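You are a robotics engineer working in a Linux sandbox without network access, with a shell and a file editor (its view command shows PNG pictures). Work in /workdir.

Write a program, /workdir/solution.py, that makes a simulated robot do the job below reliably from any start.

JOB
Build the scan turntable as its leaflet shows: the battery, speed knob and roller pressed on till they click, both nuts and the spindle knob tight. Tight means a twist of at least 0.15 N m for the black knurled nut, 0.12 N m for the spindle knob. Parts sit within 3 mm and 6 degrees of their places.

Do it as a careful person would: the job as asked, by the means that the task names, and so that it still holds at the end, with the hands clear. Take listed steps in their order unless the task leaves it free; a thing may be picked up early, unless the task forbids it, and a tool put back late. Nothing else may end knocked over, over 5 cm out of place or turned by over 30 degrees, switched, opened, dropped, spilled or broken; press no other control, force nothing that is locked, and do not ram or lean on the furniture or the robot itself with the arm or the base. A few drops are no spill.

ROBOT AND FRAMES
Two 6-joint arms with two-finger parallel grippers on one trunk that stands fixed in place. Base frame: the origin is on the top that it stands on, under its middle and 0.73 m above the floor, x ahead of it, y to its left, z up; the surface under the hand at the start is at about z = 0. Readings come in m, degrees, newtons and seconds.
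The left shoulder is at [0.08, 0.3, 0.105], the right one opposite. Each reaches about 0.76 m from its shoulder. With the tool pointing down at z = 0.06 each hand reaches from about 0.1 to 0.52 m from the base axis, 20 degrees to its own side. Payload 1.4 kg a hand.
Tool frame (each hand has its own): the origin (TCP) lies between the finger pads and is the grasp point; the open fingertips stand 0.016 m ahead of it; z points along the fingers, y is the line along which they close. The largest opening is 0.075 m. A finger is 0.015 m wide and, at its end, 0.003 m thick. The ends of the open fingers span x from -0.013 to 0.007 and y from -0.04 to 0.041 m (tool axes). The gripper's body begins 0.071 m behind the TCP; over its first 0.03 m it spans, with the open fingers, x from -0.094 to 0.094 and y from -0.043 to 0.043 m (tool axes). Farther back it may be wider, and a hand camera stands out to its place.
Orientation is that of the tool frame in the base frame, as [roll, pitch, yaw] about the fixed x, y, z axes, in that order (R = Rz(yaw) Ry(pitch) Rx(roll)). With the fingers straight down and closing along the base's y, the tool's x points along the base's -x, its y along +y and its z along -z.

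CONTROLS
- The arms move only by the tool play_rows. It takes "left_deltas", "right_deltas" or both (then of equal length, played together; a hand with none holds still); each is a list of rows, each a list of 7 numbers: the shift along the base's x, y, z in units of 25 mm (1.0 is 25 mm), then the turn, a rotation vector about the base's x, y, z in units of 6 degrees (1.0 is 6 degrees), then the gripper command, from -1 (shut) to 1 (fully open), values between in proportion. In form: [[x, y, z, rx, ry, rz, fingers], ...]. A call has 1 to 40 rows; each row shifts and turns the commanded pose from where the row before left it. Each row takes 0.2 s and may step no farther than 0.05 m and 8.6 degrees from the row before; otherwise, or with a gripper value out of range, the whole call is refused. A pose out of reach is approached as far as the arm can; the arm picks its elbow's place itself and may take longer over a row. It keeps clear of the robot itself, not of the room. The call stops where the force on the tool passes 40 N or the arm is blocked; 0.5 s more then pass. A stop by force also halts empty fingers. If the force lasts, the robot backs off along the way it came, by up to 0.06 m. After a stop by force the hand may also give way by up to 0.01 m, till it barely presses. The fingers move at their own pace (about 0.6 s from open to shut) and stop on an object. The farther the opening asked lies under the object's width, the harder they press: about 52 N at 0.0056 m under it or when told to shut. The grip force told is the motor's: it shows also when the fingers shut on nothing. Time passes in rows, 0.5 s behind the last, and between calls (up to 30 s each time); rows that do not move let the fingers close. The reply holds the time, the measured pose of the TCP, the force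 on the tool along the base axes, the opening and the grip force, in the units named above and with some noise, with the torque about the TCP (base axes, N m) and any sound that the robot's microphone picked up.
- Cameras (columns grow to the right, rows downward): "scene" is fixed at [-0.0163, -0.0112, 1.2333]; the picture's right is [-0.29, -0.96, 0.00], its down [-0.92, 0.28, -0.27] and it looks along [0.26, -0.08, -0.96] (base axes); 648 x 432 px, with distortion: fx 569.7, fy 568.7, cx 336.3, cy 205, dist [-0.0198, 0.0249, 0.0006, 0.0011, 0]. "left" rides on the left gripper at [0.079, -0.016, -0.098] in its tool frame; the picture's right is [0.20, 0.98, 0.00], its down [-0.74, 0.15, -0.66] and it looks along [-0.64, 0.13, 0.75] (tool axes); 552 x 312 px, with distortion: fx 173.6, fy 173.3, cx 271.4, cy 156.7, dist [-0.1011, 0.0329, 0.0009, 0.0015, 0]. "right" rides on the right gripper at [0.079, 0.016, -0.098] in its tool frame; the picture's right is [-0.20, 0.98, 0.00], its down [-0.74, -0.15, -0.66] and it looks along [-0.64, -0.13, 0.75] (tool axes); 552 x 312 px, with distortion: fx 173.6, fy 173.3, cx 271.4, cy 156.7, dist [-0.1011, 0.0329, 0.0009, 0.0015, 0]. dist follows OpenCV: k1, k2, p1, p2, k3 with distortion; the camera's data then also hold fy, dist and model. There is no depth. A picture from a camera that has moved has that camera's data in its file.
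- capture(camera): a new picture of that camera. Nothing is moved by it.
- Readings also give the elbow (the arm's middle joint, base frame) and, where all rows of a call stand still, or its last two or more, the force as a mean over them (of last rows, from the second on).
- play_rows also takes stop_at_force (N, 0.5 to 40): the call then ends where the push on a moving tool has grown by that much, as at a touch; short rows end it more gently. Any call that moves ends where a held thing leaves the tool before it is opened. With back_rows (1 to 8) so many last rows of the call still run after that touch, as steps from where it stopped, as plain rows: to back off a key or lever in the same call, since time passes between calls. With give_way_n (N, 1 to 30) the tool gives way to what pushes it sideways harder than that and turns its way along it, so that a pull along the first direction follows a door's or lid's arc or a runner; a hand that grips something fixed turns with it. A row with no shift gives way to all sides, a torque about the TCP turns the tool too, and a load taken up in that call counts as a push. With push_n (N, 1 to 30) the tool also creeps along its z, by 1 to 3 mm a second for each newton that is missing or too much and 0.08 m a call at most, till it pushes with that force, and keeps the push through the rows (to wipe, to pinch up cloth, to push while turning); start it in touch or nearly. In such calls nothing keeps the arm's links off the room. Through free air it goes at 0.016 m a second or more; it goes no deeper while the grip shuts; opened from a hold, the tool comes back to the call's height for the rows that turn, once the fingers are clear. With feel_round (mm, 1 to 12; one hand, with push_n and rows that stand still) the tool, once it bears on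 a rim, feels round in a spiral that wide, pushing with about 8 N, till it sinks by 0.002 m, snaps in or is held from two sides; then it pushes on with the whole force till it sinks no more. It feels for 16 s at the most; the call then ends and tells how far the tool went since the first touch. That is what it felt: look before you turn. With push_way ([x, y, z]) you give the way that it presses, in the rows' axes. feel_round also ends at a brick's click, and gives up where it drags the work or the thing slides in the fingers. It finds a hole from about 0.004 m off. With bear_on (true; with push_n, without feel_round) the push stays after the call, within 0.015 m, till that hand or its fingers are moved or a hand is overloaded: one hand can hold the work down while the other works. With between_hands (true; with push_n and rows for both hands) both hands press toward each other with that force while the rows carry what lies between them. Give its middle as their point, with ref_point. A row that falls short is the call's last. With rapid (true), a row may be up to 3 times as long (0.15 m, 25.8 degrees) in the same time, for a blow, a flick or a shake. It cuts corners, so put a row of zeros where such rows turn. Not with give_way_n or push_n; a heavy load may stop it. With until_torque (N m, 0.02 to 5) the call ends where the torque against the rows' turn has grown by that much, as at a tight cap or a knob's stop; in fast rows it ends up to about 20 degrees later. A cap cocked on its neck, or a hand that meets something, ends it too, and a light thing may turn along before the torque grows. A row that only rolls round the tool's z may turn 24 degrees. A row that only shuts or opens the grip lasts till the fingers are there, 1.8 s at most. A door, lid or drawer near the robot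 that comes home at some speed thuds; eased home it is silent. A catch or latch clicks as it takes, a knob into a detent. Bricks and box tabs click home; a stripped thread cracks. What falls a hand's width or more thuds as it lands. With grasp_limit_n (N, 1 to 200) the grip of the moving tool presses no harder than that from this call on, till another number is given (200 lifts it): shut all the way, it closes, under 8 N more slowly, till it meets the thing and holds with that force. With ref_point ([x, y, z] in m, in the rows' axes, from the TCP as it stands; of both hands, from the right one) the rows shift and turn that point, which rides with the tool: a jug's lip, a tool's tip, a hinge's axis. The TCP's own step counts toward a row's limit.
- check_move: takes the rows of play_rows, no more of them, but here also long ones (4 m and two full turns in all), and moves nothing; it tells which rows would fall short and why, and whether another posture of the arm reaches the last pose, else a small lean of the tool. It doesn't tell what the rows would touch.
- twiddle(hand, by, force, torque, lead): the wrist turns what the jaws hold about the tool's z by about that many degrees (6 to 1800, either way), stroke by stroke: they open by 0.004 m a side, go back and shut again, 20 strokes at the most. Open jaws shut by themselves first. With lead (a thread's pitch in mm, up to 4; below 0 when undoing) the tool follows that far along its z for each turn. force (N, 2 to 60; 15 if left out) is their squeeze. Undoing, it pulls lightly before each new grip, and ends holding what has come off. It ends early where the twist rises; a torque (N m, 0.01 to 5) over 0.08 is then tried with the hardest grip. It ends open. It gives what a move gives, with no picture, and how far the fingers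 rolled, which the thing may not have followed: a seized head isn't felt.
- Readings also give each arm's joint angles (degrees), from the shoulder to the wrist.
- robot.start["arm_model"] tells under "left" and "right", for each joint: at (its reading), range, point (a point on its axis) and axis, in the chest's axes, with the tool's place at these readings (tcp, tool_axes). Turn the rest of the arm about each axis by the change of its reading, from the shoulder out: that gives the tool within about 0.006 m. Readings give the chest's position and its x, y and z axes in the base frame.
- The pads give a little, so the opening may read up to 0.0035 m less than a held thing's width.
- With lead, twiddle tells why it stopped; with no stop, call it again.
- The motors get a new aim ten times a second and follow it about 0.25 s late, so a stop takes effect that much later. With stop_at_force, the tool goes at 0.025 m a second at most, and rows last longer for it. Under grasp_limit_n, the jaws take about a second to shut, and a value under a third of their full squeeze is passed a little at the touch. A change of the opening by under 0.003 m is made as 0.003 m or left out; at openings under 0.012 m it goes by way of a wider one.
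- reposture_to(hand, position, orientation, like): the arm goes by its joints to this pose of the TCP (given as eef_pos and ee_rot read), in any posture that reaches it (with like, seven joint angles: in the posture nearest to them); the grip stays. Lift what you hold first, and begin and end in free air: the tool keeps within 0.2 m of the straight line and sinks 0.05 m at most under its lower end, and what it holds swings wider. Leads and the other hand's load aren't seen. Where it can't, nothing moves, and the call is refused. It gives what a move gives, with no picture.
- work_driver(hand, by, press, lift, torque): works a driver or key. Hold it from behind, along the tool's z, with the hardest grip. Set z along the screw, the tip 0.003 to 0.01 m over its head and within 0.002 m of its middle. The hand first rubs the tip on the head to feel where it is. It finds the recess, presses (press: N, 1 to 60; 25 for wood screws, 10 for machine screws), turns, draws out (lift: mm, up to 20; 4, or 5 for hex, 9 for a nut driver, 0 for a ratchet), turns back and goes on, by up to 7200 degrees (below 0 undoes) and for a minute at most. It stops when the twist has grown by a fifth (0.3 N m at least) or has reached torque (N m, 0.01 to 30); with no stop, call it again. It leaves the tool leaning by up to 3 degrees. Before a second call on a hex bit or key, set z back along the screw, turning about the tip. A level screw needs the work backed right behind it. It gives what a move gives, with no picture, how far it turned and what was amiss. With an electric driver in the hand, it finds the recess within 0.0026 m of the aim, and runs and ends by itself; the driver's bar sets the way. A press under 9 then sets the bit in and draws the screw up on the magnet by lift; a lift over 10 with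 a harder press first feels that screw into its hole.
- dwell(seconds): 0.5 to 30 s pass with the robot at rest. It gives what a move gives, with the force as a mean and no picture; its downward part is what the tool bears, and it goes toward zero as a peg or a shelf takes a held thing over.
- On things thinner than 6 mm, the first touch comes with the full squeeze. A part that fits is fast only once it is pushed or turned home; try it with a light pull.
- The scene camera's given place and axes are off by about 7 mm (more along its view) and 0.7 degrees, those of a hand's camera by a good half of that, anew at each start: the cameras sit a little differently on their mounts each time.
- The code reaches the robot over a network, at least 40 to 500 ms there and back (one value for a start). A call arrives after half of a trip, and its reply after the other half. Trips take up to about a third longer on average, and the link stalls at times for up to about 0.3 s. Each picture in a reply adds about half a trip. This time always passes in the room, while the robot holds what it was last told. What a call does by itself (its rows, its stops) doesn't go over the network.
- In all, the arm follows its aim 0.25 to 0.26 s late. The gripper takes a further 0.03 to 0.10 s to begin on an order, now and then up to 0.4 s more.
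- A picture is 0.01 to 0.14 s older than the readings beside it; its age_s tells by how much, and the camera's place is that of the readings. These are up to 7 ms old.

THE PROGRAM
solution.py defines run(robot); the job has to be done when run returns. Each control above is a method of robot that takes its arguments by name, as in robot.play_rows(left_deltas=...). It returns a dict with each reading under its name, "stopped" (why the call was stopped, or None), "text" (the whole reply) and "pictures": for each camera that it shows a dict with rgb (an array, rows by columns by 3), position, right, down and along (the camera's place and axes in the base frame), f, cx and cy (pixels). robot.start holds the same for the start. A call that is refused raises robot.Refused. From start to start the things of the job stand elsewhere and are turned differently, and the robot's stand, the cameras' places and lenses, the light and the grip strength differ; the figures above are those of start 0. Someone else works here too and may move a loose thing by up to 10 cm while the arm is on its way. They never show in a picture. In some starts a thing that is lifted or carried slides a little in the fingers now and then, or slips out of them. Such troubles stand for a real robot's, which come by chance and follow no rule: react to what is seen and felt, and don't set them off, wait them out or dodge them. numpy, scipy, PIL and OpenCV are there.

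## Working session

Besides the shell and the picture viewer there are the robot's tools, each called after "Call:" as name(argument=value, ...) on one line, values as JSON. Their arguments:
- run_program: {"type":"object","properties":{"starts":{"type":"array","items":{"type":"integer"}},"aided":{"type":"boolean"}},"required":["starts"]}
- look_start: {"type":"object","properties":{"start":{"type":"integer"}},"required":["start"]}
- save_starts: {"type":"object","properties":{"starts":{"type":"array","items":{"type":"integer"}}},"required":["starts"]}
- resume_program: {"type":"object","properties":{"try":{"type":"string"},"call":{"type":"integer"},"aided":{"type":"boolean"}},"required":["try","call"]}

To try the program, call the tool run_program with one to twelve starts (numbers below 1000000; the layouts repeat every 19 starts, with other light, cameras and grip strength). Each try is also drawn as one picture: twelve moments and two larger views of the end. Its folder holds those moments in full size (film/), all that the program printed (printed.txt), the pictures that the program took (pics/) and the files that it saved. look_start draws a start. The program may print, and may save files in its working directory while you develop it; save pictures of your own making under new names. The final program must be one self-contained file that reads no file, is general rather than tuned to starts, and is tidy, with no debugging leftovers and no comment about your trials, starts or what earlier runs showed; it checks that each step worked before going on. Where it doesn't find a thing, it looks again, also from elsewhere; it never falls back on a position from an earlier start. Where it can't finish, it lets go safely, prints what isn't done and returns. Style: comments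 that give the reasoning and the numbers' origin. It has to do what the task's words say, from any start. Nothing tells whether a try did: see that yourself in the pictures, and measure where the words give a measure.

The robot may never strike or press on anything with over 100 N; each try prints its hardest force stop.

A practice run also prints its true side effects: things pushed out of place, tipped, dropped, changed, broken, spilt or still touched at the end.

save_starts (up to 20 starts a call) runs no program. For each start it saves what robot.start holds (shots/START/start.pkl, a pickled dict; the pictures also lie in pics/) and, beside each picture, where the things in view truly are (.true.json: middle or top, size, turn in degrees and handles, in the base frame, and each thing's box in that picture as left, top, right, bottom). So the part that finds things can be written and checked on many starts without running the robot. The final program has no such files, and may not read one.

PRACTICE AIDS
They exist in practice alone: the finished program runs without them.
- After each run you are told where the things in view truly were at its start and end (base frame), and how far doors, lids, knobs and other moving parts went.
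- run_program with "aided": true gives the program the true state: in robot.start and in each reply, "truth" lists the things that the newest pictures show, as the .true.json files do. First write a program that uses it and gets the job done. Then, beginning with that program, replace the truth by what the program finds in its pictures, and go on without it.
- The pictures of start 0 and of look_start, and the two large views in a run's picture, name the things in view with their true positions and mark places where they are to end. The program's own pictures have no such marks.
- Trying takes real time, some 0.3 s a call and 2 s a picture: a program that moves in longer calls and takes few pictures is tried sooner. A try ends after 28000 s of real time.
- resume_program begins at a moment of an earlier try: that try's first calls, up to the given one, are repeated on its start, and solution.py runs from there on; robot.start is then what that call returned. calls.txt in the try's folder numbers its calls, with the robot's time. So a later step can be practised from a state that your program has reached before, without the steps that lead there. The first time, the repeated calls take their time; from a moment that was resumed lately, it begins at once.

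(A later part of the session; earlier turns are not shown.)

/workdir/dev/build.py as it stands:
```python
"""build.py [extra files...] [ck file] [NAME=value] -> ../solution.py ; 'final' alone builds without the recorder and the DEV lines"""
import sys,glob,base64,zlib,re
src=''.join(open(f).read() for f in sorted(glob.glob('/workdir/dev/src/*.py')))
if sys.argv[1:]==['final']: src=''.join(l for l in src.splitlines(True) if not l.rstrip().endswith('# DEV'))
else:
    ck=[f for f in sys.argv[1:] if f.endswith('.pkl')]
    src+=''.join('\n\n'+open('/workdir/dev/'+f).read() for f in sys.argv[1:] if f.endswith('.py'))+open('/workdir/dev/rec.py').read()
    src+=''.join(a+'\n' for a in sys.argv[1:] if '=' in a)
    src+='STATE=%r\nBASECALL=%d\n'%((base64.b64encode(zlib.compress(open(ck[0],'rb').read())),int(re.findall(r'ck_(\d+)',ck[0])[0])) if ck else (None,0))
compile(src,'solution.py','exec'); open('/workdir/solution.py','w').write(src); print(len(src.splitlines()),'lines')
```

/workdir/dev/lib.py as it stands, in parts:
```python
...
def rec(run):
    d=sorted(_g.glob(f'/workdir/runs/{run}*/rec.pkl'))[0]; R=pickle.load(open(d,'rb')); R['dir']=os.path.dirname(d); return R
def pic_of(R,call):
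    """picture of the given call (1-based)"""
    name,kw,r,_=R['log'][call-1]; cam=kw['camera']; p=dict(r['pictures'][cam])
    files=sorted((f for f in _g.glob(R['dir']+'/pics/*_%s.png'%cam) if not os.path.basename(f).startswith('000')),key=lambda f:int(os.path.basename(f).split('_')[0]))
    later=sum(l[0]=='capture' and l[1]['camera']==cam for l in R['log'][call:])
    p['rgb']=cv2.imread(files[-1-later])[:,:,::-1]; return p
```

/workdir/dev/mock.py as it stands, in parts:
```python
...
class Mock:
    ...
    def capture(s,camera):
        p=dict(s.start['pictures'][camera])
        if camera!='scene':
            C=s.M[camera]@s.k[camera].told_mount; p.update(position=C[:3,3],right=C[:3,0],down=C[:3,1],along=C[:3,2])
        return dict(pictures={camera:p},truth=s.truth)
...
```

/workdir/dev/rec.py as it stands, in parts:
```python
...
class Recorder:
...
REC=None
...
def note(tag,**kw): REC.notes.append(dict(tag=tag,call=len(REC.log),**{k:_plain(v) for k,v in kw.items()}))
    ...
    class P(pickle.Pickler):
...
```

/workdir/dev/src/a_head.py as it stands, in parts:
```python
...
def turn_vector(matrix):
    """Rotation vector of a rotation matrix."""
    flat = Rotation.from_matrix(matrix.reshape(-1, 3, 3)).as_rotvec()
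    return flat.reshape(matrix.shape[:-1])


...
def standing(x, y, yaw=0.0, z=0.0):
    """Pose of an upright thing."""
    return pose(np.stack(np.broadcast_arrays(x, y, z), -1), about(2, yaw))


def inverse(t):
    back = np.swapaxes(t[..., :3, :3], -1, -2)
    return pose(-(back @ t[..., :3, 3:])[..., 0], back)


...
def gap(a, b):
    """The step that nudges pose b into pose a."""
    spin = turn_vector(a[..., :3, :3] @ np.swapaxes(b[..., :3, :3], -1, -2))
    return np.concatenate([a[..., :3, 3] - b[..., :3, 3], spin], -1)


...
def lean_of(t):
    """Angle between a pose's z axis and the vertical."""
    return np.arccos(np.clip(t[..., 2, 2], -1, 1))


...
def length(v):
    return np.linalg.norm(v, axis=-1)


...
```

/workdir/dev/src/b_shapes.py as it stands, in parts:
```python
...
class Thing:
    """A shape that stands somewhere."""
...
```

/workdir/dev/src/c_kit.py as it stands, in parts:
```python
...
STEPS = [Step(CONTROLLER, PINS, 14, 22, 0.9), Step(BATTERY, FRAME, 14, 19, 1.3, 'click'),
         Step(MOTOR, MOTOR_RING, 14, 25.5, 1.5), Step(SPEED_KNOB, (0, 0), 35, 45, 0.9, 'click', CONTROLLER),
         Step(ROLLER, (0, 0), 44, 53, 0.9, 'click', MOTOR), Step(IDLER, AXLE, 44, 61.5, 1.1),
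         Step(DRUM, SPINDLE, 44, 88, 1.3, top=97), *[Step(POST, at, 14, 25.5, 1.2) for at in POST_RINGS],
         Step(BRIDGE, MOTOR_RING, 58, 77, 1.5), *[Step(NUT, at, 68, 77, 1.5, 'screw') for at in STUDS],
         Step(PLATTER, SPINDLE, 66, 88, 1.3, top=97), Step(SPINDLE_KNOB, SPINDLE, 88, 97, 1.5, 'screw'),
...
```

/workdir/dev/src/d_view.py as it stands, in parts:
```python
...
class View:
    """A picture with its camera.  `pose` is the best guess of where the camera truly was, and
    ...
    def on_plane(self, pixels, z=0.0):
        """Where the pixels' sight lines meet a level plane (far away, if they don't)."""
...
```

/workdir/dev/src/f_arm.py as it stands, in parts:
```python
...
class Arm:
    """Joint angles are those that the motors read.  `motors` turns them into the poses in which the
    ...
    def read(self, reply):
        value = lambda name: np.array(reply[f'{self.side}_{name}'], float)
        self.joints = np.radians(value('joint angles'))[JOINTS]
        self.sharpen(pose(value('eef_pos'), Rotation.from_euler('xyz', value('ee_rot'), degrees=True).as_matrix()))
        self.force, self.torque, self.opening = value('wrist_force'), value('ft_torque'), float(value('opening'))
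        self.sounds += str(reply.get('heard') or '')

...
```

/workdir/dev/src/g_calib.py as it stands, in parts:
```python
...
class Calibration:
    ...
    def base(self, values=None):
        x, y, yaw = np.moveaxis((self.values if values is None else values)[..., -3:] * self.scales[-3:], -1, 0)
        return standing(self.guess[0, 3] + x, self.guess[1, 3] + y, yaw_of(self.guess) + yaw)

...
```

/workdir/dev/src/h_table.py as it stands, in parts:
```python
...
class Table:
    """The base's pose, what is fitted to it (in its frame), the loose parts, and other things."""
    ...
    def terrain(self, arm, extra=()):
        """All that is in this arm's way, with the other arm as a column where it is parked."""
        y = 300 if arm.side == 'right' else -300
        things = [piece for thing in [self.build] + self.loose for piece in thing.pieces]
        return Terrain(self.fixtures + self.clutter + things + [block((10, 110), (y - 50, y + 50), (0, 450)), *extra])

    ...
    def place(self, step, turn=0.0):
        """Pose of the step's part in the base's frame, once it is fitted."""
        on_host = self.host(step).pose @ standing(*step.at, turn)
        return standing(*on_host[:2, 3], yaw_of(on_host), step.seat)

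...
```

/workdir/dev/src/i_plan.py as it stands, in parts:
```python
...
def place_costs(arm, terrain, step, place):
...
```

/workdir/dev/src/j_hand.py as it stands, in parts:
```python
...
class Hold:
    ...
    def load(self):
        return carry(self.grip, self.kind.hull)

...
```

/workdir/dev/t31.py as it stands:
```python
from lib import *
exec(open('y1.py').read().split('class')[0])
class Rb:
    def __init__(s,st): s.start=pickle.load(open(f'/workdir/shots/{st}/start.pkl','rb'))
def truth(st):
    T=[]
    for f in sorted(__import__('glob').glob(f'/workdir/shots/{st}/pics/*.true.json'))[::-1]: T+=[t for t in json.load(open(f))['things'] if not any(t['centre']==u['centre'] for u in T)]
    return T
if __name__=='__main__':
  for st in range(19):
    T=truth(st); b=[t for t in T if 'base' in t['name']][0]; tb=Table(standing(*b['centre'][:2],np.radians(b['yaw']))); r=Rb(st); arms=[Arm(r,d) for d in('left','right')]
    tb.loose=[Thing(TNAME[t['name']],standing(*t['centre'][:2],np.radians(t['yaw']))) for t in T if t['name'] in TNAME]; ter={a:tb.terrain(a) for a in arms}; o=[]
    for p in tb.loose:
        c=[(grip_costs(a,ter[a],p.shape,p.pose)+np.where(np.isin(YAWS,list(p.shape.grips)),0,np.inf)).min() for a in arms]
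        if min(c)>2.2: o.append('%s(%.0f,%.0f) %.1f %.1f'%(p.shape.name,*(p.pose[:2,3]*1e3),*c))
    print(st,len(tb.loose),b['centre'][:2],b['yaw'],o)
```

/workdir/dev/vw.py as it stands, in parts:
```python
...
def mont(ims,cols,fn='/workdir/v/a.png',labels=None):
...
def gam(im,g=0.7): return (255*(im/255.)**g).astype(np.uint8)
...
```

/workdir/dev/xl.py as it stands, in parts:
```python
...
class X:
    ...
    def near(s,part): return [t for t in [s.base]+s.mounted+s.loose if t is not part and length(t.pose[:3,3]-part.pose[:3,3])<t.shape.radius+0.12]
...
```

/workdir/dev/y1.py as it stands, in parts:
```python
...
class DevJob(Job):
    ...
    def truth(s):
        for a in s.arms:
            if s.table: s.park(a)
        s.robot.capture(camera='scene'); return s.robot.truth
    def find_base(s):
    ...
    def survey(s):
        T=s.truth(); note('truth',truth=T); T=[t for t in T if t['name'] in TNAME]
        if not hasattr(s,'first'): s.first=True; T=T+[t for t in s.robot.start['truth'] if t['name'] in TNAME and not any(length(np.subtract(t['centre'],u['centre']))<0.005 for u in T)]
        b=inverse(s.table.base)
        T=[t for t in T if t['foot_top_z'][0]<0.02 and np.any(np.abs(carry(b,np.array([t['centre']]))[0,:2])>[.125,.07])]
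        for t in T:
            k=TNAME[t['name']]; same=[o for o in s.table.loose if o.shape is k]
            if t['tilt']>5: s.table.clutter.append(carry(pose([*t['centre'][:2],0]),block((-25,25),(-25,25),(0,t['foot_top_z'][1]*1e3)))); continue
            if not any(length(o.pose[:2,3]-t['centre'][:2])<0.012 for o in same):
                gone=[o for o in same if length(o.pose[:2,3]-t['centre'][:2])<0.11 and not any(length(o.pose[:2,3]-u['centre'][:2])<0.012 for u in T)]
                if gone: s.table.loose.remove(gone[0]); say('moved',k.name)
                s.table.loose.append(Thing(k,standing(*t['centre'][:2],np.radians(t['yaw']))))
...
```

```bash
cd /workdir/dev; cat > t33.py <<'E'
from lib import *
import glob
ims=[]
for st in range(19):
    S=pickle.load(open(f'/workdir/shots/{st}/start.pkl','rb')); v=View(S['pictures']['right'])
    ims.append(gam(v.rgb.astype(np.uint8))[::-1,::-1][:,100:460])
mont(ims[:12],4)
E
python3 t33.py
```

```text
(no output)
```

View /workdir/v/a.png

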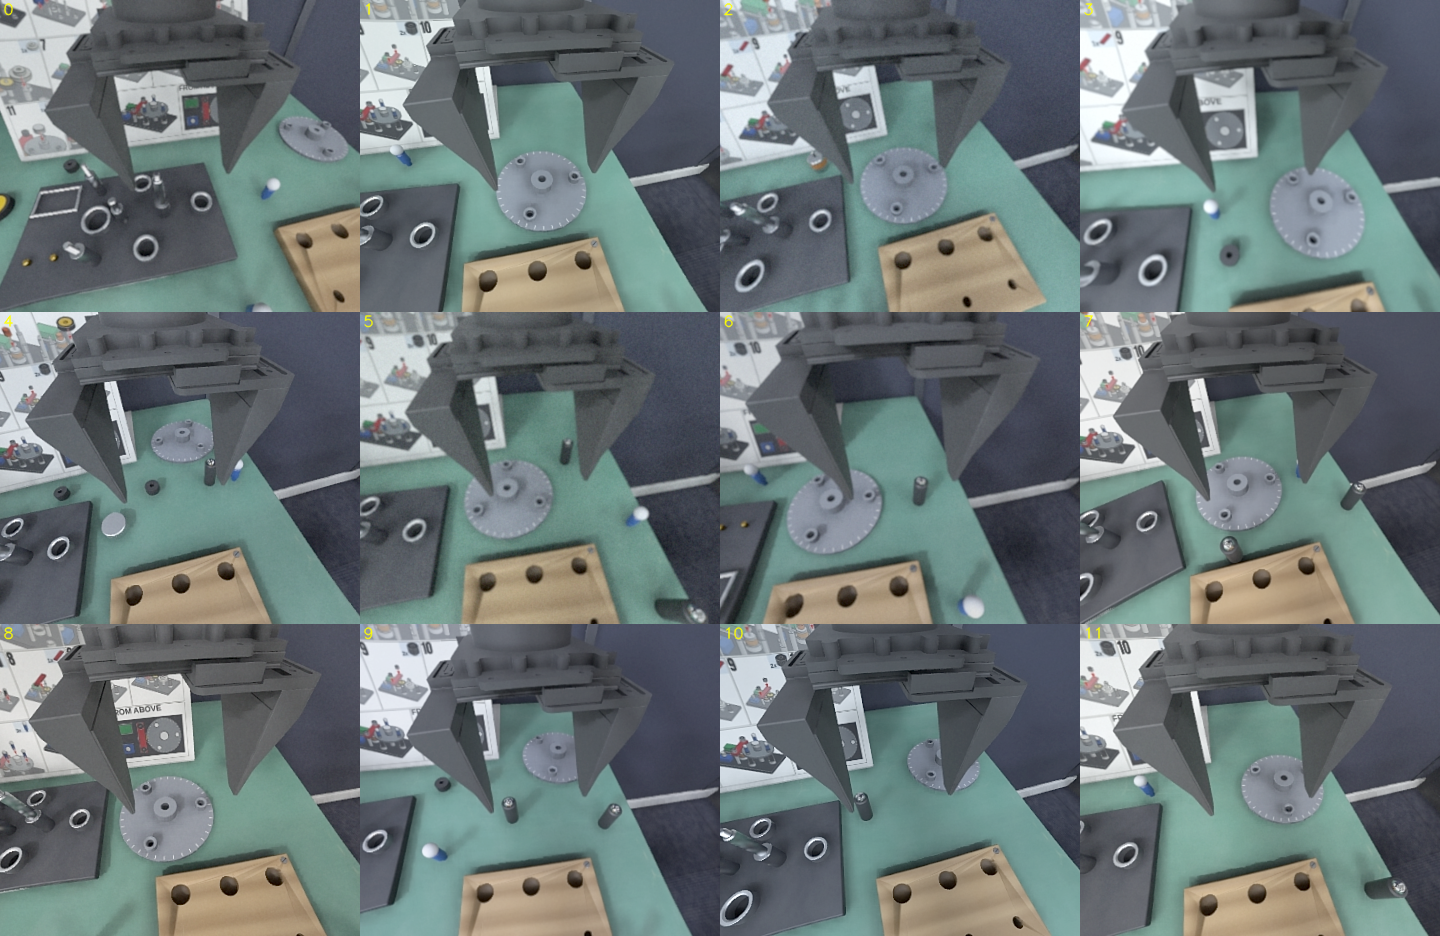

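```bash
cd /workdir/dev; cat > t33.py <<'E'
from lib import *
import glob
ims=[]
S=pickle.load(open(f'/workdir/shots/14/start.pkl','rb')); v=View(S['pictures']['right'])
ims.append(cv2.resize(gam(v.rgb.astype(np.uint8))[::-1,::-1][190:,170:400],None,fx=3,fy=3,interpolation=cv2.INTER_CUBIC))
for run in '014_start17','014_start3':
    R=rec(run); best=[]
    for i,l in enumerate(R['log']):
        if l[0]=='capture' and l[1]['camera']!='scene':
            im=pic_of(R,i+1)['rgb'].astype(int); m=(im[...,0]>im[...,2]+35)&(im[...,0]>im[...,1]+10)&(im[...,1]>im[...,2]+15)&(im[...,2]>.45*im[...,0])
            best.append((m.sum(),i+1))
    best.sort(reverse=True); print(best[:5])
    for _,c in best[:2][:1 if run[-1]=='3' else 2]: ims.append(cv2.resize(gam(pic_of(R,c)['rgb'])[::-1,::-1],None,fx=1.25,fy=1.25))
mont(ims,2)
print([t for t in json.load(open(sorted(glob.glob('/workdir/shots/14/pics/*scene.true.json'))[0]))['things'] if t['tilt']>5])
E
python3 t33.py
```

```text
[(np.int64(16179), 409), (np.int64(13668), 407), (np.int64(12754), 32), (np.int64(9712), 36), (np.int64(9083), 448)]
[(np.int64(20710), 502), (np.int64(19170), 498), (np.int64(17351), 433), (np.int64(13631), 431), (np.int64(11924), 32)]
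[{'name': 'marker peg', 'centre': [0.336, -0.273, 0.022], 'size': [0.016, 0.016, 0.044], 'yaw': 27.0, 'tilt': 62, 'foot_top_z': [0.001, 0.042], 'box': [427, 194, 443, 205]}]
```

View /workdir/v/a.png

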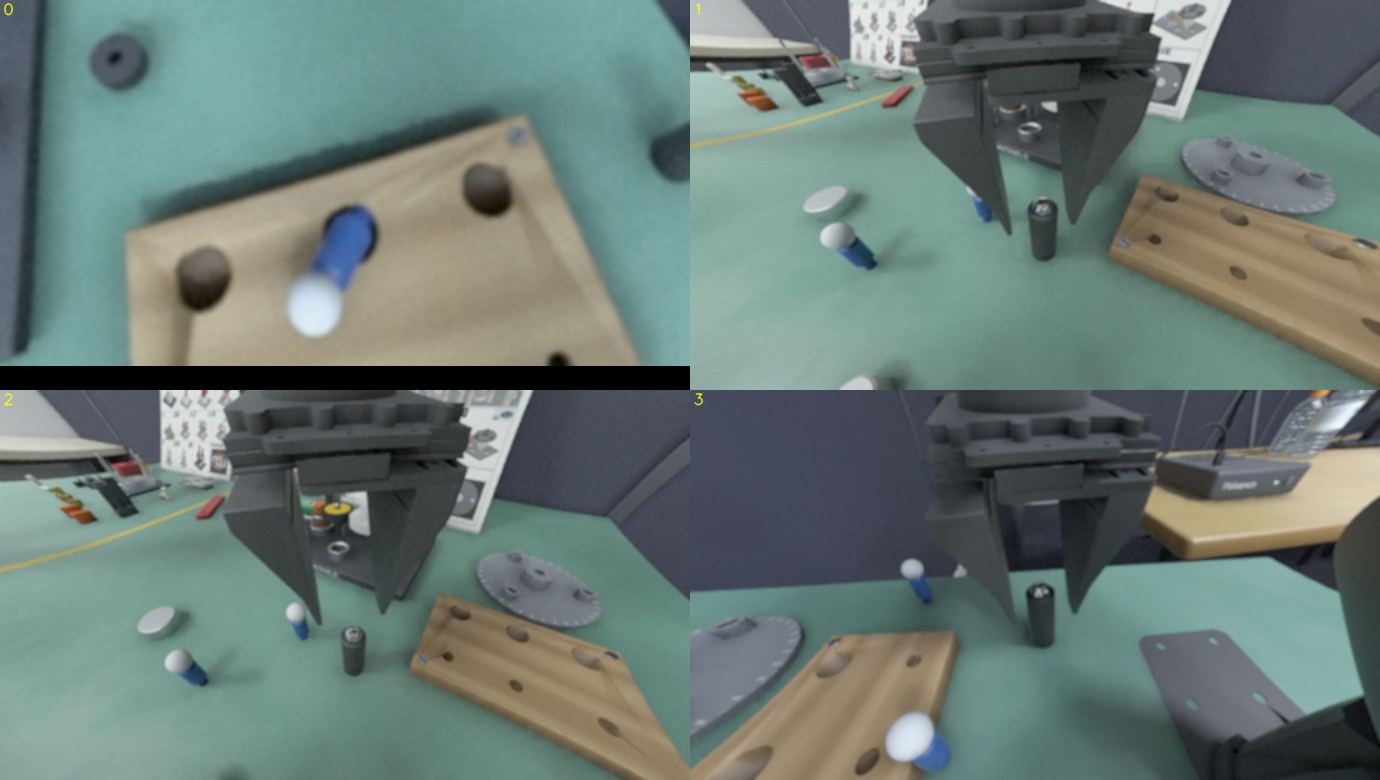

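```bash
cd /workdir/dev; python3 - <<'E'
s=open('y1.py').read()
s=s.replace("s.robot.capture(camera='scene'); return s.robot.truth","s.view=View(s.robot.capture(camera='scene')['pictures']['scene']); return s.robot.truth")
s=s.replace("        if not hasattr(s,'first'): s.first=True;","""        v=s.view; s.view=None
        if not hasattr(s,'first'):
            im=v.rgb; P=v.on_plane(np.stack(np.meshgrid(np.arange(v.size[0]),np.arange(v.size[1])),-1),.012)
            m=(im[...,0]>im[...,2]*1.25)&(im[...,0]>im[...,1]*1.03)&(im[...,2]>.4*im[...,0])&(P[...,1]>-.62)&(P[...,1]<s.table.base[1,3])&(P[...,0]>.1)&(P[...,0]<.5)
            L,n=ndimage.label(ndimage.binary_opening(m,iterations=2))
            if n:
                p=P[L==1+np.argmax(np.bincount(L.ravel())[1:])]; p[:,2]=.016; s.table.clutter.append(p); note('rack',lo=p.min(0),hi=p.max(0))
        if not hasattr(s,'first'): s.first=True;""")
open('y1.py','w').write(s)
E
python3 build.py y1.py; (timeout 560 python3 mock.py 0 1 2 3 4 5 6 7 8 9 > /tmp/m1.txt 2>&1 &); timeout 560 python3 mock.py 10 11 12 13 14 15 16 17 18 > /tmp/m2.txt 2>&1; sleep 10; cat /tmp/m1.txt /tmp/m2.txt | grep -v -E '^[0-9]+ .{3,6} [lr] c' | cut -c1-200 | head -80
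```

```text
1737 lines
== start 0
wall 10 calls 496 sim 0
== start 1
[184 0] route lacks 4
382 e knob rr c74 p2 s17 T0.55 m0.90 z0.0
wall 11 calls 514 sim 0
== start 2
[143 0] route lacks 10
[184 0] route lacks 5
wall 11 calls 495 sim 0
== start 3
Taking up the nut anew: no grip takes the nut to its place.
Taking up the nut anew: no grip takes the nut to its place.
Taking up the nut anew: no grip takes the nut to its place.
Taking up the nut anew: no grip takes the nut to its place.
Taking up the nut anew: no grip takes the nut to its place.
Taking up the nut anew: no grip takes the nut to its place.
Taking up the nut anew: no grip takes the nut to its place.
Taking up the nut anew: no grip takes the nut to its place.
Taking up the nut anew: no grip takes the nut to its place.
Taking up the nut anew: no grip takes the nut to its place.
307 nut  c11 p-1
Traceback (most recent call last):
  File "/workdir/solution.py", line 1722, in run
    try: _run(REC)
         ~~~~^^^^^
  File "/workdir/solution.py", line 1692, in run
    s.run()
    ~~~~~^^
  File "/workdir/solution.py", line 1678, in run
    if not s.table: return super().run()
                           ~~~~~~~~~~~^^
  File "/workdir/solution.py", line 1635, in run
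    self.work(step)
    ~~~~~~~~~^^^^^^
  File "/workdir/solution.py", line 1675, in work
    try: super().work(step)
         ~~~~~~~~~~~~^^^^^^
  File "/workdir/solution.py", line 1627, in work
    raise Setback(f'the {step.kind.name} could not be fitted')
solution.Setback: the nut could not be fitted

wall 13 calls 318 sim 0
== start 4
[222 0] route lacks 6
[235 0] route lacks 7
[241 0] route lacks 7
Taking up the nut anew: no grip takes the nut to its place.
Taking up the nut anew: no grip takes the nut to its place.
Taking up the nut anew: no grip takes the nut to its place.
Taking up the nut anew: no grip takes the nut to its place.
Taking up the nut anew: no grip takes the nut to its place.
Taking up the nut anew: no grip takes the nut to its place.
Taking up the nut anew: no grip takes the nut to its place.
Taking up the nut anew: no grip takes the nut to its place.
Taking up the nut anew: no grip takes the nut to its place.
Taking up the nut anew: no grip takes the nut to its place.
307 nut  c11 p-1
Traceback (most recent call last):
  File "/workdir/solution.py", line 1722, in run
    try: _run(REC)
         ~~~~^^^^^
  File "/workdir/solution.py", line 1692, in run
    s.run()
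    ~~~~~^^
  File "/workdir/solution.py", line 1678, in run
    if not s.table: return super().run()
                           ~~~~~~~~~~~^^
  File "/workdir/solution.py", line 1635, in run
    self.work(step)
    ~~~~~~~~~^^^^^^
  File "/workdir/solution.py", line 1675, in work
    try: super().work(step)
         ~~~~~~~~~~~~^^^^^^
  File "/workdir/solution.py", line 1627, in work
    raise Setback(f'the {step.kind.name} could not be fitted')
solution.Setback: the nut could not be fitted

wall 13 calls 318 sim 0
== start 5
```

```bash
cd /workdir/dev; cat /tmp/m1.txt /tmp/m2.txt | grep -v -E '^[0-9]+ .{3,6} [lr] c|^ |^Trace|^$|^wall' | uniq | cut -c1-100 | tr '\n' '|'; cat > t34.py <<'E'
from t31 import *
for st in range(19):
    T=truth(st); b=[t for t in T if 'base' in t['name']][0]; tb=Table(standing(*b['centre'][:2],np.radians(b['yaw']))); r=Rb(st); arms=[Arm(r,d) for d in('left','right')]; o=[]
    for step in STEPS:
        c=[place_costs(a,tb.terrain(a),step,tb.base@tb.place(step)).min() for a in arms]
        if min(c)>2.2: o.append('%s %.1f %.1f'%(step.kind.name[-6:],*c))
        tb.fitted.append(Thing(step.kind,tb.place(step)))
    print(st,b['centre'][:2],b['yaw'],o)
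E
python3 t34.py
```

```text
== start 0|== start 1|[184 0] route lacks 4|382 e knob rr c74 p2 s17 T0.55 m0.90 z0.0|== start 2|[143 0] route lacks 10|[184 0] route lacks 5|== start 3|Taking up the nut anew: no grip takes the nut to its place.|307 nut  c11 p-1|solution.Setback: the nut could not be fitted|== start 4|[222 0] route lacks 6|[235 0] route lacks 7|[241 0] route lacks 7|Taking up the nut anew: no grip takes the nut to its place.|307 nut  c11 p-1|solution.Setback: the nut could not be fitted|== start 5|[137 0] route lacks 5|[143 0] route lacks 5|385 e knob rr c74 p2 s17 T0.55 m0.90 z0.0|== start 6|[183 0] route lacks 6|[202 0] route lacks 5|== start 7|Taking up the nut anew: no grip takes the nut to its place.|306 nut  c11 p-1|solution.Setback: the nut could not be fitted|== start 8|[84 0] route lacks 3|[222 0] route lacks 4|307 nut rr c76 p2 s18 T0.55 m0.90 z0.0|== start 9|[143 0] route lacks 12|== start 10|[39 0] route lacks 3|[45 0] route lacks 5|[97 0] route lacks 5|[103 0] route lacks 5|[222 0] route lacks 3|== start 11|Taking up the spindle knob anew: no grip takes the spindle knob to its place.|385 e knob  c11 p-1|solution.Setback: the spindle knob could not be fitted|== start 12|[203 0] route lacks 5|== start 13|[221 0] route lacks 5|== start 14|[137 0] route lacks 5|[143 0] route lacks 11|Taking up the marker peg anew: no loose marker peg is in sight.|474 er peg  c11 p-1|solution.Setback: the marker peg could not be fitted|== start 15|[117 0] route lacks 4|134 idler lr c38 p2 r0 m0.90 z0.0|== start 16|36 roller rr c38 p2 r0 m0.90 z0.0|[116 0] route lacks 5|[122 0] route lacks 5|250 bridge lr c39 p2 r0 m0.90 z0.0|== start 17|[84 0] route lacks 4|[97 0] route lacks 7|[103 0] route lacks 9|[184 0] route lacks 3|[385 0] route lacks 6|[391 0] route lacks 8|==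 start 18|384 e knob rr c75 p2 s17 T0.55 m0.90 z0.0|0 [0.411, -0.223] -89.0 []
1 [0.4, -0.063] -93.0 []
2 [0.407, -0.095] -90.0 []
3 [0.355, -0.084] -92.0 []
4 [0.407, -0.045] -90.0 []
5 [0.407, -0.045] -90.0 []
6 [0.403, 0.0] 88.0 []
7 [0.407, -0.059] -74.0 []
8 [0.44, -0.065] -90.0 []
9 [0.403, 0.002] -85.0 []
10 [0.407, -0.095] -90.0 []
11 [0.407, -0.045] -90.0 []
12 [0.396, -0.008] -88.0 []
13 [0.375, -0.063] -98.0 []
14 [0.407, -0.045] -90.0 []
15 [0.407, -0.245] -90.0 []
16 [0.439, -0.145] -94.0 []
17 [0.411, -0.149] -90.0 []
18 [0.401, -0.058] -94.0 []
```

```bash
cd /workdir/dev; python3 - <<'E'
s=open('y1.py').read()
a=s.index("        if not hasattr(s,'first'): s.first=True;"); b=s.index("        b=inverse(s.table.base)")
s=s[:a]+"""        s.first=True; near=lambda t,L:any(length(np.subtract(t['centre'],u['centre']))<0.005 for u in L)
        # the scene's list is cut: kinds that it lacks come from the hands' lists
        if not hasattr(s,'extra'): s.extra=[]; s.used=[]
        for l in [(0,0,s.robot.start)]+REC.log:
            for t in (l[2].get('truth') or []) if isinstance(l[2],dict) else []:
                if t['name'] in ('black knurled nut','spindle knob') and t['foot_top_z'][0]<0.02 and not near(t,s.used): s.used.append(t); T.append(t)
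"""+s[b:]
open('y1.py','w').write(s)
E
python3 build.py y1.py; python3 mock.py 1 | tail -3
```

```text
1742 lines
474 er peg r c19 p2 r0 m0.90 z0.0
493 er peg r c19 p2 r0 m0.90 z0.0
wall 11 calls 513 sim 0
```

Call:
run_program(starts=[1,6,9], aided=true)

```text
start 1: the program ran to its end; ended at 465 s after 294 calls; force stops 0; side effects: none; picture: runs/019_start1/film.png
truly, at the start (base frame, m): turntable base middle [0.4, -0.063, 0.048], turned -93.0 degrees; speed controller middle [0.37, 0.174, 0.016], turned -123.0 degrees; can motor middle [0.271, 0.282, 0.02], turned -177.0 degrees; idler wheel middle [0.495, 0.321, 0.006], turned -9.0 degrees; drum wheel middle [0.152, -0.034, 0.011], turned 179.0 degrees; ball post middle [0.262, -0.161, 0.026], turned 161.0 degrees; ball post middle [0.17, -0.173, 0.026], turned 39.0 degrees; ball post middle [0.259, -0.406, 0.026], turned -108.0 degrees; motor bridge middle [0.25, 0.059, 0.005], turned -99.0 degrees; scan platter middle [0.447, -0.305, 0.011], turned -89.0 degrees; marker peg middle [0.19, -0.113, 0.022], turned -154.0 degrees; marker peg middle [0.521, -0.105, 0.022], turned -133.0 degrees; marker peg middle [0.207, -0.217, 0.022], turned -118.0 degrees; battery pack middle [0.488, 0.148, 0.01], turned -135.0 degrees; speed knob middle [0.266, 0.172, 0.008], turned -125.0 degrees; drive roller middle [0.284, 0.123, 0.007], turned -73.0 degrees
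truly, at the end (base frame, m): turntable base middle [0.4, -0.063, 0.048], turned -93.0 degrees; speed controller middle [0.37, 0.025, 0.03], turned 88.0 degrees; can motor middle [0.402, -0.035, 0.034], turned -152.0 degrees; idler wheel middle [0.4, -0.065, 0.05], turned -107.0 degrees; drum wheel middle [0.399, -0.115, 0.055], turned 103.0 degrees; ball post middle [0.396, -0.163, 0.04], turned 134.0 degrees; ball post middle [0.358, -0.09, 0.04], turned 133.0 degrees; ball post middle [0.44, -0.093, 0.04], turned -17.0 degrees; motor bridge middle [0.401, -0.034, 0.063], turned -92.0 degrees; scan platter middle [0.447, -0.305, 0.011], turned -89.0 degrees; marker peg middle [0.19, -0.113, 0.022], turned -154.0 degrees; marker peg middle [0.521, -0.105, 0.022], turned -133.0 degrees; marker peg middle [0.207, -0.217, 0.022], turned -118.0 degrees; battery pack middle [0.442, 0.023, 0.024], turned 87.0 degrees; speed knob middle [0.37, 0.025, 0.043], turned 10.0 degrees; drive roller middle [0.402, -0.035, 0.05], turned -48.0 degrees
36 roller l c18 p1 r0 m0.95 z0.8
54 attery l c23 p1 snap m0.86 z1.3
77 motor l c20 p1 r0 m0.88 z-3.3
97 d knob l c26 p6 r0 snap m0.96 z0.2
123 roller r c24 p2 r0 snap m1.00 z-0.2
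147 idler l c35 p9 r0 m0.85 z-0.4
182 drum r c21 p1 r0 m0.87 z-0.2
203 l post r c19 p2 r0 m0.78 z-0.2
222 l post r c19 p1 r0 m0.90 z0.3
241 l post r c19 p1 r0 m0.74 z-0.7
260 bridge r c23 p3 r0 m0.93 z0.8
Taking up the nut anew: no loose nut is in sight.
Taking up the nut anew: no loose nut is in sight.
Taking up the nut anew: no loose nut is in sight.
Taking up the nut anew: no loose nut is in sight.
Taking up the nut anew: no loose nut is in sight.
Taking up the nut anew: no loose nut is in sight.
Taking up the nut anew: no loose nut is in sight.
Taking up the nut anew: no loose nut is in sight.
Taking up the nut anew: no loose nut is in sight.
Taking up the nut anew: no loose nut is in sight.
283 nut  c11 p-1
Traceback (most recent call last):
  File "solution.py", line 1727, in run
    try: _run(REC)
         ~~~~^^^^^
  File "solution.py", line 1697, in run
    s.run()
    ~~~~~^^
  File "solution.py", line 1683, in run
    if not s.table: return super().run()
                           ~~~~~~~~~~~^^
  File "solution.py", line 1635, in run
    self.work(step)
    ~~~~~~~~~^^^^^^
  File "solution.py", line 1680, in work
    try: super().work(step)
         ~~~~~~~~~~~~^^^^^^
  File "solution.py", line 1627, in work
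    raise Setback(f'the {step.kind.name} could not be fitted')
<run_path>.Setback: the nut could not be fitted

wall 346 calls 294 sim 463

start 6: the program ran to its end; ended at 969 s after 472 calls; force stops 0; side effects: none; picture: runs/019_start6/film.png
truly, at the start (base frame, m): turntable base middle [0.403, 0.0, 0.048], turned 88.0 degrees; speed controller middle [0.441, 0.404, 0.016], turned 6.0 degrees; can motor middle [0.154, 0.257, 0.02], turned 60.0 degrees; idler wheel middle [0.554, 0.297, 0.006], turned 159.0 degrees; drum wheel middle [0.286, 0.197, 0.011], turned 113.0 degrees; ball post middle [0.24, -0.298, 0.026], turned -13.0 degrees; ball post middle [0.097, -0.099, 0.026], turned -116.0 degrees; ball post middle [0.441, -0.324, 0.026], turned -159.0 degrees; motor bridge middle [0.434, 0.257, 0.005], turned 109.0 degrees; scan platter middle [0.453, -0.21, 0.011], turned -89.0 degrees; marker peg middle [0.512, -0.093, 0.022], turned 46.0 degrees; marker peg middle [0.315, -0.338, 0.022], turned 68.0 degrees; marker peg middle [0.281, -0.1, 0.022], turned -125.0 degrees; battery pack middle [0.243, 0.069, 0.01], turned -23.0 degrees; speed knob middle [0.333, 0.339, 0.008], turned 68.0 degrees; drive roller middle [0.196, -0.053, 0.007], turned -143.0 degrees
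truly, at the end (base frame, m): turntable base middle [0.403, 0.0, 0.048], turned 88.0 degrees; speed controller middle [0.435, -0.089, 0.03], turned -92.0 degrees; can motor middle [0.403, -0.029, 0.034], turned -46.0 degrees; idler wheel middle [0.403, 0.002, 0.05], turned 89.0 degrees; drum wheel middle [0.405, 0.052, 0.055], turned 3.0 degrees; ball post middle [0.446, 0.027, 0.04], turned -46.0 degrees; ball post middle [0.416, 0.073, 0.03], turned -106.0 degrees; ball post middle [0.363, 0.029, 0.04], turned -76.0 degrees; motor bridge middle [0.402, -0.03, 0.063], turned 88.0 degrees; scan platter middle [0.453, -0.21, 0.011], turned -89.0 degrees; marker peg middle [0.512, -0.093, 0.022], turned 46.0 degrees; marker peg middle [0.315, -0.338, 0.022], turned 68.0 degrees; marker peg middle [0.281, -0.1, 0.022], turned -125.0 degrees; battery pack middle [0.363, -0.087, 0.024], turned 88.0 degrees; speed knob middle [0.435, -0.089, 0.043], turned 75.0 degrees; black knurled nut middle [0.445, -0.03, 0.076], turned 152.0 degrees
36 roller l c18 p1 r0 m0.81 z0.1
54 attery r c20 p2 snap m0.83 z1.8
Taking up the motor anew: the motor cannot be fitted as it is held.
74 motor lr c63 p14 r0 m0.64 z1.5
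137 d knob l c22 p3 r0 snap m0.94 z0.9
159 roller r c19 p1 r0 snap m0.98 z0.1
178 idler l c18 p1 r0 m0.75 z-0.1
196 drum l c21 p1 r0 m0.77 z0.8
[226 410] route lacks 6
217 l post l c50 p18 r3 m0.58 z-15.5
267 l post r c20 p1 r0 m0.56 z3.4
287 l post r c19 p1 r0 m0.52 z-1.4
306 bridge l c19 p1 r0 m0.87 z1.3
325 nut r c129 p8 s22 T0.34 m0.66 z0.5
Taking up the nut anew: the nut is not where it was seen.
Taking up the nut anew: no loose nut is in sight.
Taking up the nut anew: no loose nut is in sight.
Taking up the nut anew: no loose nut is in sight.
Taking up the nut anew: no loose nut is in sight.
Taking up the nut anew: no loose nut is in sight.
Taking up the nut anew: no loose nut is in sight.
Taking up the nut anew: no loose nut is in sight.
Taking up the nut anew: no loose nut is in sight.
Taking up the nut anew: no loose nut is in sight.
454 nut l c18 p-1
Traceback (most recent call last):
  File "solution.py", line 1727, in run
    try: _run(REC)
         ~~~~^^^^^
  File "solution.py", line 1697, in run
    s.run()
    ~~~~~^^
  File "solution.py", line 1683, in run
    if not s.table: return super().run()
                           ~~~~~~~~~~~^^
  File "solution.py", line 1635, in run
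    self.work(step)
    ~~~~~~~~~^^^^^^
  File "solution.py", line 1680, in work
    try: super().work(step)
         ~~~~~~~~~~~~^^^^^^
  File "solution.py", line 1627, in work
    raise Setback(f'the {step.kind.name} could not be fitted')
<run_path>.Setback: the nut could not be fitted

wall 826 calls 472 sim 967

start 9: the program ran to its end; ended at 466 s after 262 calls; force stops 0; side effects: none; picture: runs/019_start9/film.png
truly, at the start (base frame, m): turntable base middle [0.403, 0.002, 0.048], turned -85.0 degrees; speed controller middle [0.208, -0.048, 0.016], turned 179.0 degrees; can motor middle [0.499, -0.216, 0.02], turned 121.0 degrees; idler wheel middle [0.554, 0.24, 0.006], turned -143.0 degrees; drum wheel middle [0.386, 0.26, 0.011], turned -90.0 degrees; ball post middle [0.407, -0.392, 0.026], turned 79.0 degrees; ball post middle [0.434, -0.263, 0.026], turned 2.0 degrees; ball post middle [0.211, -0.304, 0.026], turned 22.0 degrees; motor bridge middle [0.243, 0.261, 0.005], turned 72.0 degrees; scan platter middle [0.548, -0.351, 0.011], turned 158.0 degrees; marker peg middle [0.389, -0.174, 0.022], turned 114.0 degrees; marker peg middle [0.219, -0.233, 0.022], turned 169.0 degrees; marker peg middle [0.262, -0.374, 0.022], turned -64.0 degrees; battery pack middle [0.178, 0.045, 0.01], turned 94.0 degrees; speed knob middle [0.488, 0.252, 0.008], turned 72.0 degrees; drive roller middle [0.139, 0.124, 0.007], turned 48.0 degrees
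truly, at the end (base frame, m): turntable base middle [0.403, 0.002, 0.048], turned -85.0 degrees; speed controller middle [0.363, 0.087, 0.03], turned 94.0 degrees; can motor middle [0.401, 0.031, 0.034], turned 169.0 degrees; idler wheel middle [0.404, 0.0, 0.05], turned -145.0 degrees; drum wheel middle [0.408, -0.05, 0.055], turned -73.0 degrees; ball post middle [0.411, -0.097, 0.04], turned -40.0 degrees; ball post middle [0.447, -0.022, 0.04], turned 5.0 degrees; ball post middle [0.364, -0.03, 0.04], turned -131.0 degrees; motor bridge middle [0.185, 0.269, 0.005], turned 72.0 degrees; scan platter middle [0.548, -0.351, 0.011], turned 158.0 degrees; marker peg middle [0.389, -0.174, 0.022], turned 114.0 degrees; marker peg middle [0.219, -0.233, 0.022], turned 169.0 degrees; marker peg middle [0.262, -0.374, 0.022], turned -64.0 degrees; battery pack middle [0.434, 0.093, 0.024], turned 94.0 degrees; speed knob middle [0.363, 0.087, 0.043], turned 79.0 degrees; drive roller middle [0.401, 0.031, 0.05], turned 65.0 degrees
36 roller l c18 p1 r0 m0.92 z0.6
54 attery l c18 p1 r0 NOSNAP m0.78 z1.3
72 motor r c18 p1 r0 m0.76 z-0.3
90 d knob l c19 p1 r0 snap m0.96 z1.0
109 roller r c21 p2 r0 snap m0.98 z0.2
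[139 256] route lacks 14
130 idler l c22 p4 r0 m0.82 z0.1
152 drum l c31 p7 r2 m0.85 z-0.2
[193 355] route lacks 3
183 l post r c22 p4 r0 m0.76 z-0.3
205 l post r c18 p1 r0 m0.88 z-0.5
223 l post r c21 p1 r1 m0.79 z-1.6
Taking up the bridge anew: the bridge is not where it was seen.
Taking up the bridge anew: no grip takes the bridge to its place.
Taking up the bridge anew: no grip takes the bridge to its place.
Taking up the bridge anew: no grip takes the bridge to its place.
Taking up the bridge anew: no grip takes the bridge to its place.
Taking up the bridge anew: no grip takes the bridge to its place.
Taking up the bridge anew: no grip takes the bridge to its place.
Taking up the bridge anew: no grip takes the bridge to its place.
Taking up the bridge anew: no grip takes the bridge to its place.
Taking up the bridge anew: no grip takes the bridge to its place.
244 bridge l c18 p-1
Traceback (most recent call last):
  File "solution.py", line 1727, in run
    try: _run(REC)
         ~~~~^^^^^
  File "solution.py", line 1697, in run
    s.run()
    ~~~~~^^
  File "solution.py", line 1683, in run
    if not s.table: return super().run()
                           ~~~~~~~~~~~^^
  File "solution.py", line 1635, in run
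    self.work(step)
    ~~~~~~~~~^^^^^^
  File "solution.py", line 1680, in work
    try: super().work(step)
         ~~~~~~~~~~~~^^^^^^
  File "solution.py", line 1627, in work
    raise Setback(f'the {step.kind.name} could not be fitted')
<run_path>.Setback: the bridge could not be fitted

wall 338 calls 262 sim 460
```

```bash
cd /workdir/dev; cat > sh.py <<'E'
"""sh.py RUN FROM TO [tags] : notes in short"""
from lib import *
R=rec(sys.argv[1]); a,b=int(sys.argv[2]),int(sys.argv[3]); tags=sys.argv[4:]
np.set_printoptions(precision=1); mm=lambda v:np.asarray(v)*1e3
for n in R['notes']:
    t=n['tag']
    if not a<=n['call']<=b or t=='truth' or tags and t not in tags: continue
    if t=='move': o=(n['kind'],n['arm'],'%.1f'%n['cost'],n['spot'],'tilt %.0f'%(180-np.degrees(lean_of(n['grip']))),mm(n['pose'][:3,3]))
    elif t in('hover','low','held'): o=('%.2f'%n['match'],mm(n['pose'][:3,3]),'lean %.1f'%np.degrees(lean_of(n['pose'])))+(('d',mm(gap(n['pose'],n['guess'])[:3]),np.degrees(gap(n['pose'],n['guess'])[3:])) if 'guess' in n else ())+(('w %.1f'%mm(n['w']),) if t=='held' else ())
    elif t=='base': o=('%.2f'%n['match'],n['count'],mm(n['pose'][:3,3]),np.degrees(turn_vector(n['pose'][:3,:3])))
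    elif t=='peck': o=(mm(n['spot']),mm(n['at']),'h %.1f'%mm(n['h']),n['F'])
    elif t in('sink','press'): o=(mm(n['at']),'h %.1f up %.1f'%(mm(n['h']),mm(n['up'])),n['F'],n.get('rocks',n.get('snap')))
    elif t=='stroke': o=(n['stop'] and n['stop'][:20],'T %.2f r %.0f'%(n['T'],np.degrees(n['reached'])),n['F'],mm(n['at']),'w %.1f'%mm(n['w']))
    elif t=='creep': o=('T %.2f %.0f'%(n['T'],np.degrees(n['angle'])),)
    elif t=='inspect': o=('%.2f'%n['match'],n['count'],mm(n['off'][:3]),np.degrees(n['off'][3:]))
    elif t=='setback': o=(n['text'],)
    else: o=({k:v for k,v in n.items() if k not in('tag','call')},)
    print(n['call'],t,*o)
E
python3 sh.py 019_start6 74 137; python3 sh.py 019_start6 217 267
```

```text
74 base 0.76 761 [402.3   0.8   0.4] [ 0.4  0.1 88.4]
74 inspect 0.83 202 [-1.  -0.5  1.8] [ 0.   2.4 -0.6]
77 move motor left 5.5 None tilt 10 [154. 257.   0.]
79 hover 0.72 [150.7 257.4  -0.5] lean 0.1 d [-3.3  0.4 -0.5] [-0.1 -0.1 -0. ]
81 low 0.66 [151.8 258.2  -0.6] lean 0.2
85 held 0.76 [405.4 -27.4  37.3] lean 3.7 d [-1.  -0.8  0.7] [-4.   0.9  0.1] w 24.4
85 base 0.72 951 [401.8  -1.6   0.5] [-0.2 -0.  88.3]
86 peck [0. 0.] [ 0.2 -0.4 31.2] h 31.3 [-1.9  1.1  0. ]
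87 peck [-0. -0.] [-0.7 -0.5 26.3] h 26.3 [ 3.4 -0.9  8.3]
88 peck [-0.   0.3] [ 0.7 -0.5 26.1] h 25.5 [ 3.4 -1.9  9.8]
89 peck [-0.3  0.7] [ 0.6 -0.3 26.2] h 25.5 [ 3.1 -1.6  8.1]
90 peck [-0.5  0.8] [ 0.2  1.5 25.5] h 24.8 [ 2.2 -0.5  9. ]
92 held 0.71 [401.2 -32.7  36.2] lean 1.4 d [-0.2 -0.3 -0.3] [-1.3  0.2  0. ] w 24.4
92 base 0.69 989 [402.   -1.    1.1] [-0.2 -0.2 88.2]
93 peck [-0.6  0.3] [-1.   1.  23.3] h 22.7 [ 3.5 -2.5  8.5]
94 peck [-0.4 -0.2] [ 0.2 -0.1 22.9] h 22.4 [ 1.6 -0.9  7.8]
95 peck [-0.7 -0.7] [-0.6 -1.1 23.1] h 22.9 [-1.3 -0.5  6.5]
96 peck [ 1.6 -1.2] [ 1.1  0.1 23.6] h 25.3 [ 3.  -0.6  7. ]
98 held 0.78 [401.5 -29.3  38.1] lean 1.2 d [ 0.2  0.4 -0.5] [ 0.4 -0.5 -0. ] w 24.4
98 base 0.71 979 [402.3  -0.6   1.1] [-0.2 -0.2 88.2]
99 peck [ 1.4 -1.6] [ 2.4  0.6 23.7] h 25.7 [ 3.  -1.5  6.9]
100 peck [ 0.9 -1.9] [ 0.8 -0.6 24.2] h 26.3 [ 3.  -2.7  8. ]
101 peck [ 1.  -2.1] [-0.4 -1.  24. ] h 25.9 [ 2.5 -2.1  8.1]
102 peck [ 1.  -2.1] [ 0.5 -0.8 23.9] h 25.6 [1.2 0.1 7.6]
104 held 0.82 [403.  -29.3  36.7] lean 0.5 d [-0.1  0.3 -0.6] [-0.1  0.2  0. ] w 24.4
104 base 0.71 964 [402.3  -0.5   1.1] [-0.2 -0.2 88.3]
104 setback the motor cannot be fitted as it is held
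108 held 0.89 [283.7 -30.8  19.5] lean 1.2 d [-0.7 -0.2 -1. ] [ 0.   0.9 -0. ] w 24.4
121 move motor right 2.3 None tilt 12 [285.4 -35.4   0. ]
123 hover 0.71 [288.1 -31.1   1.1] lean 0.2 d [2.7 4.3 1.1] [-0.1  0.2  0. ]
125 low 0.53 [287.7 -31.    2.1] lean 0.4
129 held 0.74 [400.2 -32.   30. ] lean 4.2 d [ 0.2 -0.3 -1.2] [-3.5  0.2  0. ] w 24.4
129 base 0.75 950 [403.9  -0.7   0.9] [ 0.5 -0.  88.2]
130 peck [0. 0.] [ 0.7 -1.1 29.2] h 29.2 [ 2.3  2.7 -0.4]
131 peck [0. 0.] [ 0.4  2.  21.1] h 21.1 [-0.3  0.7  1.3]
132 sink [-0.7  2.5 14.4] h 14.4 up 6.5 [-1.8  0.2  3.4] 0
133 sink [ 0.1  2.3 14.3] h 14.2 up 13.0 [1.6 2.4 8.8] 0
137 base 0.78 973 [401.7   1.2   1.1] [ 0.4 -0.  88.5]
137 inspect 0.64 226 [0.7 0.1 1.5] [-3.2  0.4  0. ]
217 base 0.78 1236 [404.4   1.3   1. ] [ 0.1  0.  88.5]
217 inspect 0.77 300 [-0.2  0.2  0.8] [0.  0.9 0. ]
220 move ball post left 1.3 None tilt 12 [ 97. -99.   0.]
222 hover 0.90 [  93.4 -102.3   -1.2] lean 0.4 d [-3.6 -3.3 -1.2] [ 0.1  0.3 -0. ]
224 low 0.89 [  93.3 -102.7   -0.7] lean 0.7
228 held 0.75 [408.1 111.   33.7] lean 10.0 d [0.2 7.5 5. ] [9.6 0.7 1.3] w 16.6
228 base 0.81 542 [403.9   0.3   0.6] [-0.   0.1 88.5]
229 peck [0. 0.] [ 0.9 -0.7 35.1] h 35.1 [ 0.6 -0.6  1.1]
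230 peck [0. 0.] [ 2.2 -0.  27.2] h 27.2 [1.6 0.6 7.5]
231 peck [-0.7  0.1] [-0.3 -0.3 26.8] h 25.6 [2.1 0.6 8.5]
232 peck [-1.2  0.1] [ 0.1 -0.  26.8] h 25.5 [1.7 0.9 5.3]
233 peck [-1.5  0.1] [-0.5  0.2 26.9] h 25.4 [1.6 0.8 7.7]
235 held 0.60 [404.3 103.5  36. ] lean 1.4 d [-0.9  1.5  0.2] [1.7 1.1 0.2] w 16.6
235 base 0.79 610 [403.1  -0.9   1. ] [ 0.   0.3 88.4]
236 peck [-1.6  0.1] [-0.6  1.1 27.1] h 25.7 [1.6 0.9 6.1]
237 peck [-1.7 -0.3] [-0.5  0.8 27. ] h 25.5 [0.7 1.1 7.6]
238 peck [-2.  -0.5] [-1.2  0.4 26.6] h 25.1 [-0.9  1.9  6.9]
239 peck [-2.4 -0.5] [-1.6  0.3 26.6] h 25.2 [ 1.5 -0.3  5. ]
241 held 0.61 [403.4 104.1  35.6] lean 1.0 d [-0.5  1.3 -0.2] [0.9 0.9 0.2] w 16.6
241 base 0.81 602 [402.9  -1.5   0.7] [ 0.   0.2 88.2]
242 peck [-1.7 -0.8] [-3.3  0.2 26.8] h 25.5 [1.7 0.7 7. ]
243 peck [-1.4 -0.8] [-2.7  0.3 26.9] h 25.6 [0.5 2.5 8.6]
244 peck [-0.1 -0.8] [-2.   0.1 27.2] h 25.9 [1.  0.9 7. ]
245 peck [ 0.3 -0.9] [-0.3  0.3 27.5] h 26.2 [1.3 2.1 9. ]
247 held 0.69 [403.9 100.8  33.2] lean 0.6 d [-0.1  0.1  0.3] [-0.   0.7  0. ] w 16.6
247 base 0.81 596 [402.9  -1.8   0.9] [ 0.1  0.3 88.3]
248 peck [ 0.1 -1.1] [-0.8  0.4 27.6] h 26.2 [2.1 1.6 8.2]
249 peck [ 0.6 -0.5] [ 0.5  0.  28. ] h 26.5 [1.3 0.9 8.2]
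250 peck [-1.3 -1.2] [ 1.5 -1.5 28.2] h 26.6 [1.4 0.1 7.2]
251 peck [-0.8 -1.2] [ 1.5 -0.6 28. ] h 26.2 [0.1 1.6 7.6]
253 held 0.66 [401.7 107.1  28.9] lean 19.2 d [ 0.1  8.  -4.9] [19.4 -0.6  0.7] w 16.6
253 base 0.81 574 [403.2  -1.3   1. ] [ 0.1  0.3 88.2]
254 peck [-1.1 -1. ] [-2.1 -1.7 20.3] h 18.4 [0.5 1.2 2.4]
255 sink [-0.9  0.4 19.7] h 17.8 up 12.5 [0.7 2.3 8.3] 0
256 sink [-0.2  1.9 20.8] h 19.0 up 12.0 [2.6 1.7 3.6] 1
257 sink [-0.5  2.1 21.1] h 19.3 up 11.2 [2.7 0.3 3.5] 2
258 sink [ 0.9  0.2 21.6] h 19.8 up 11.3 [1.1 0.7 3.3] 3
259 peck [-1.1 -1. ] [-1.6 -1.9 20.7] h 18.9 [0.9 0.5 0.9]
260 sink [ 0.1  1.  20.5] h 18.6 up 12.9 [1.  1.6 7.5] 0
261 sink [ 2.4  1.5 21.2] h 19.4 up 11.6 [ 1.7 -0.4  2. ] 1
262 sink [ 2.9  2.  21.1] h 19.3 up 10.7 [2.4 0.1 1.8] 2
263 sink [ 5.   2.6 18.3] h 16.5 up 8.0 [ 3.6 -2.1  1.9] 3
267 base 0.66 1058 [403.5  -0.7   0.8] [ 0.   0.1 88.3]
267 inspect 0.58 69 [ -0.2   0.2 -15.5] [-1.1 -2.8 -0. ]
```

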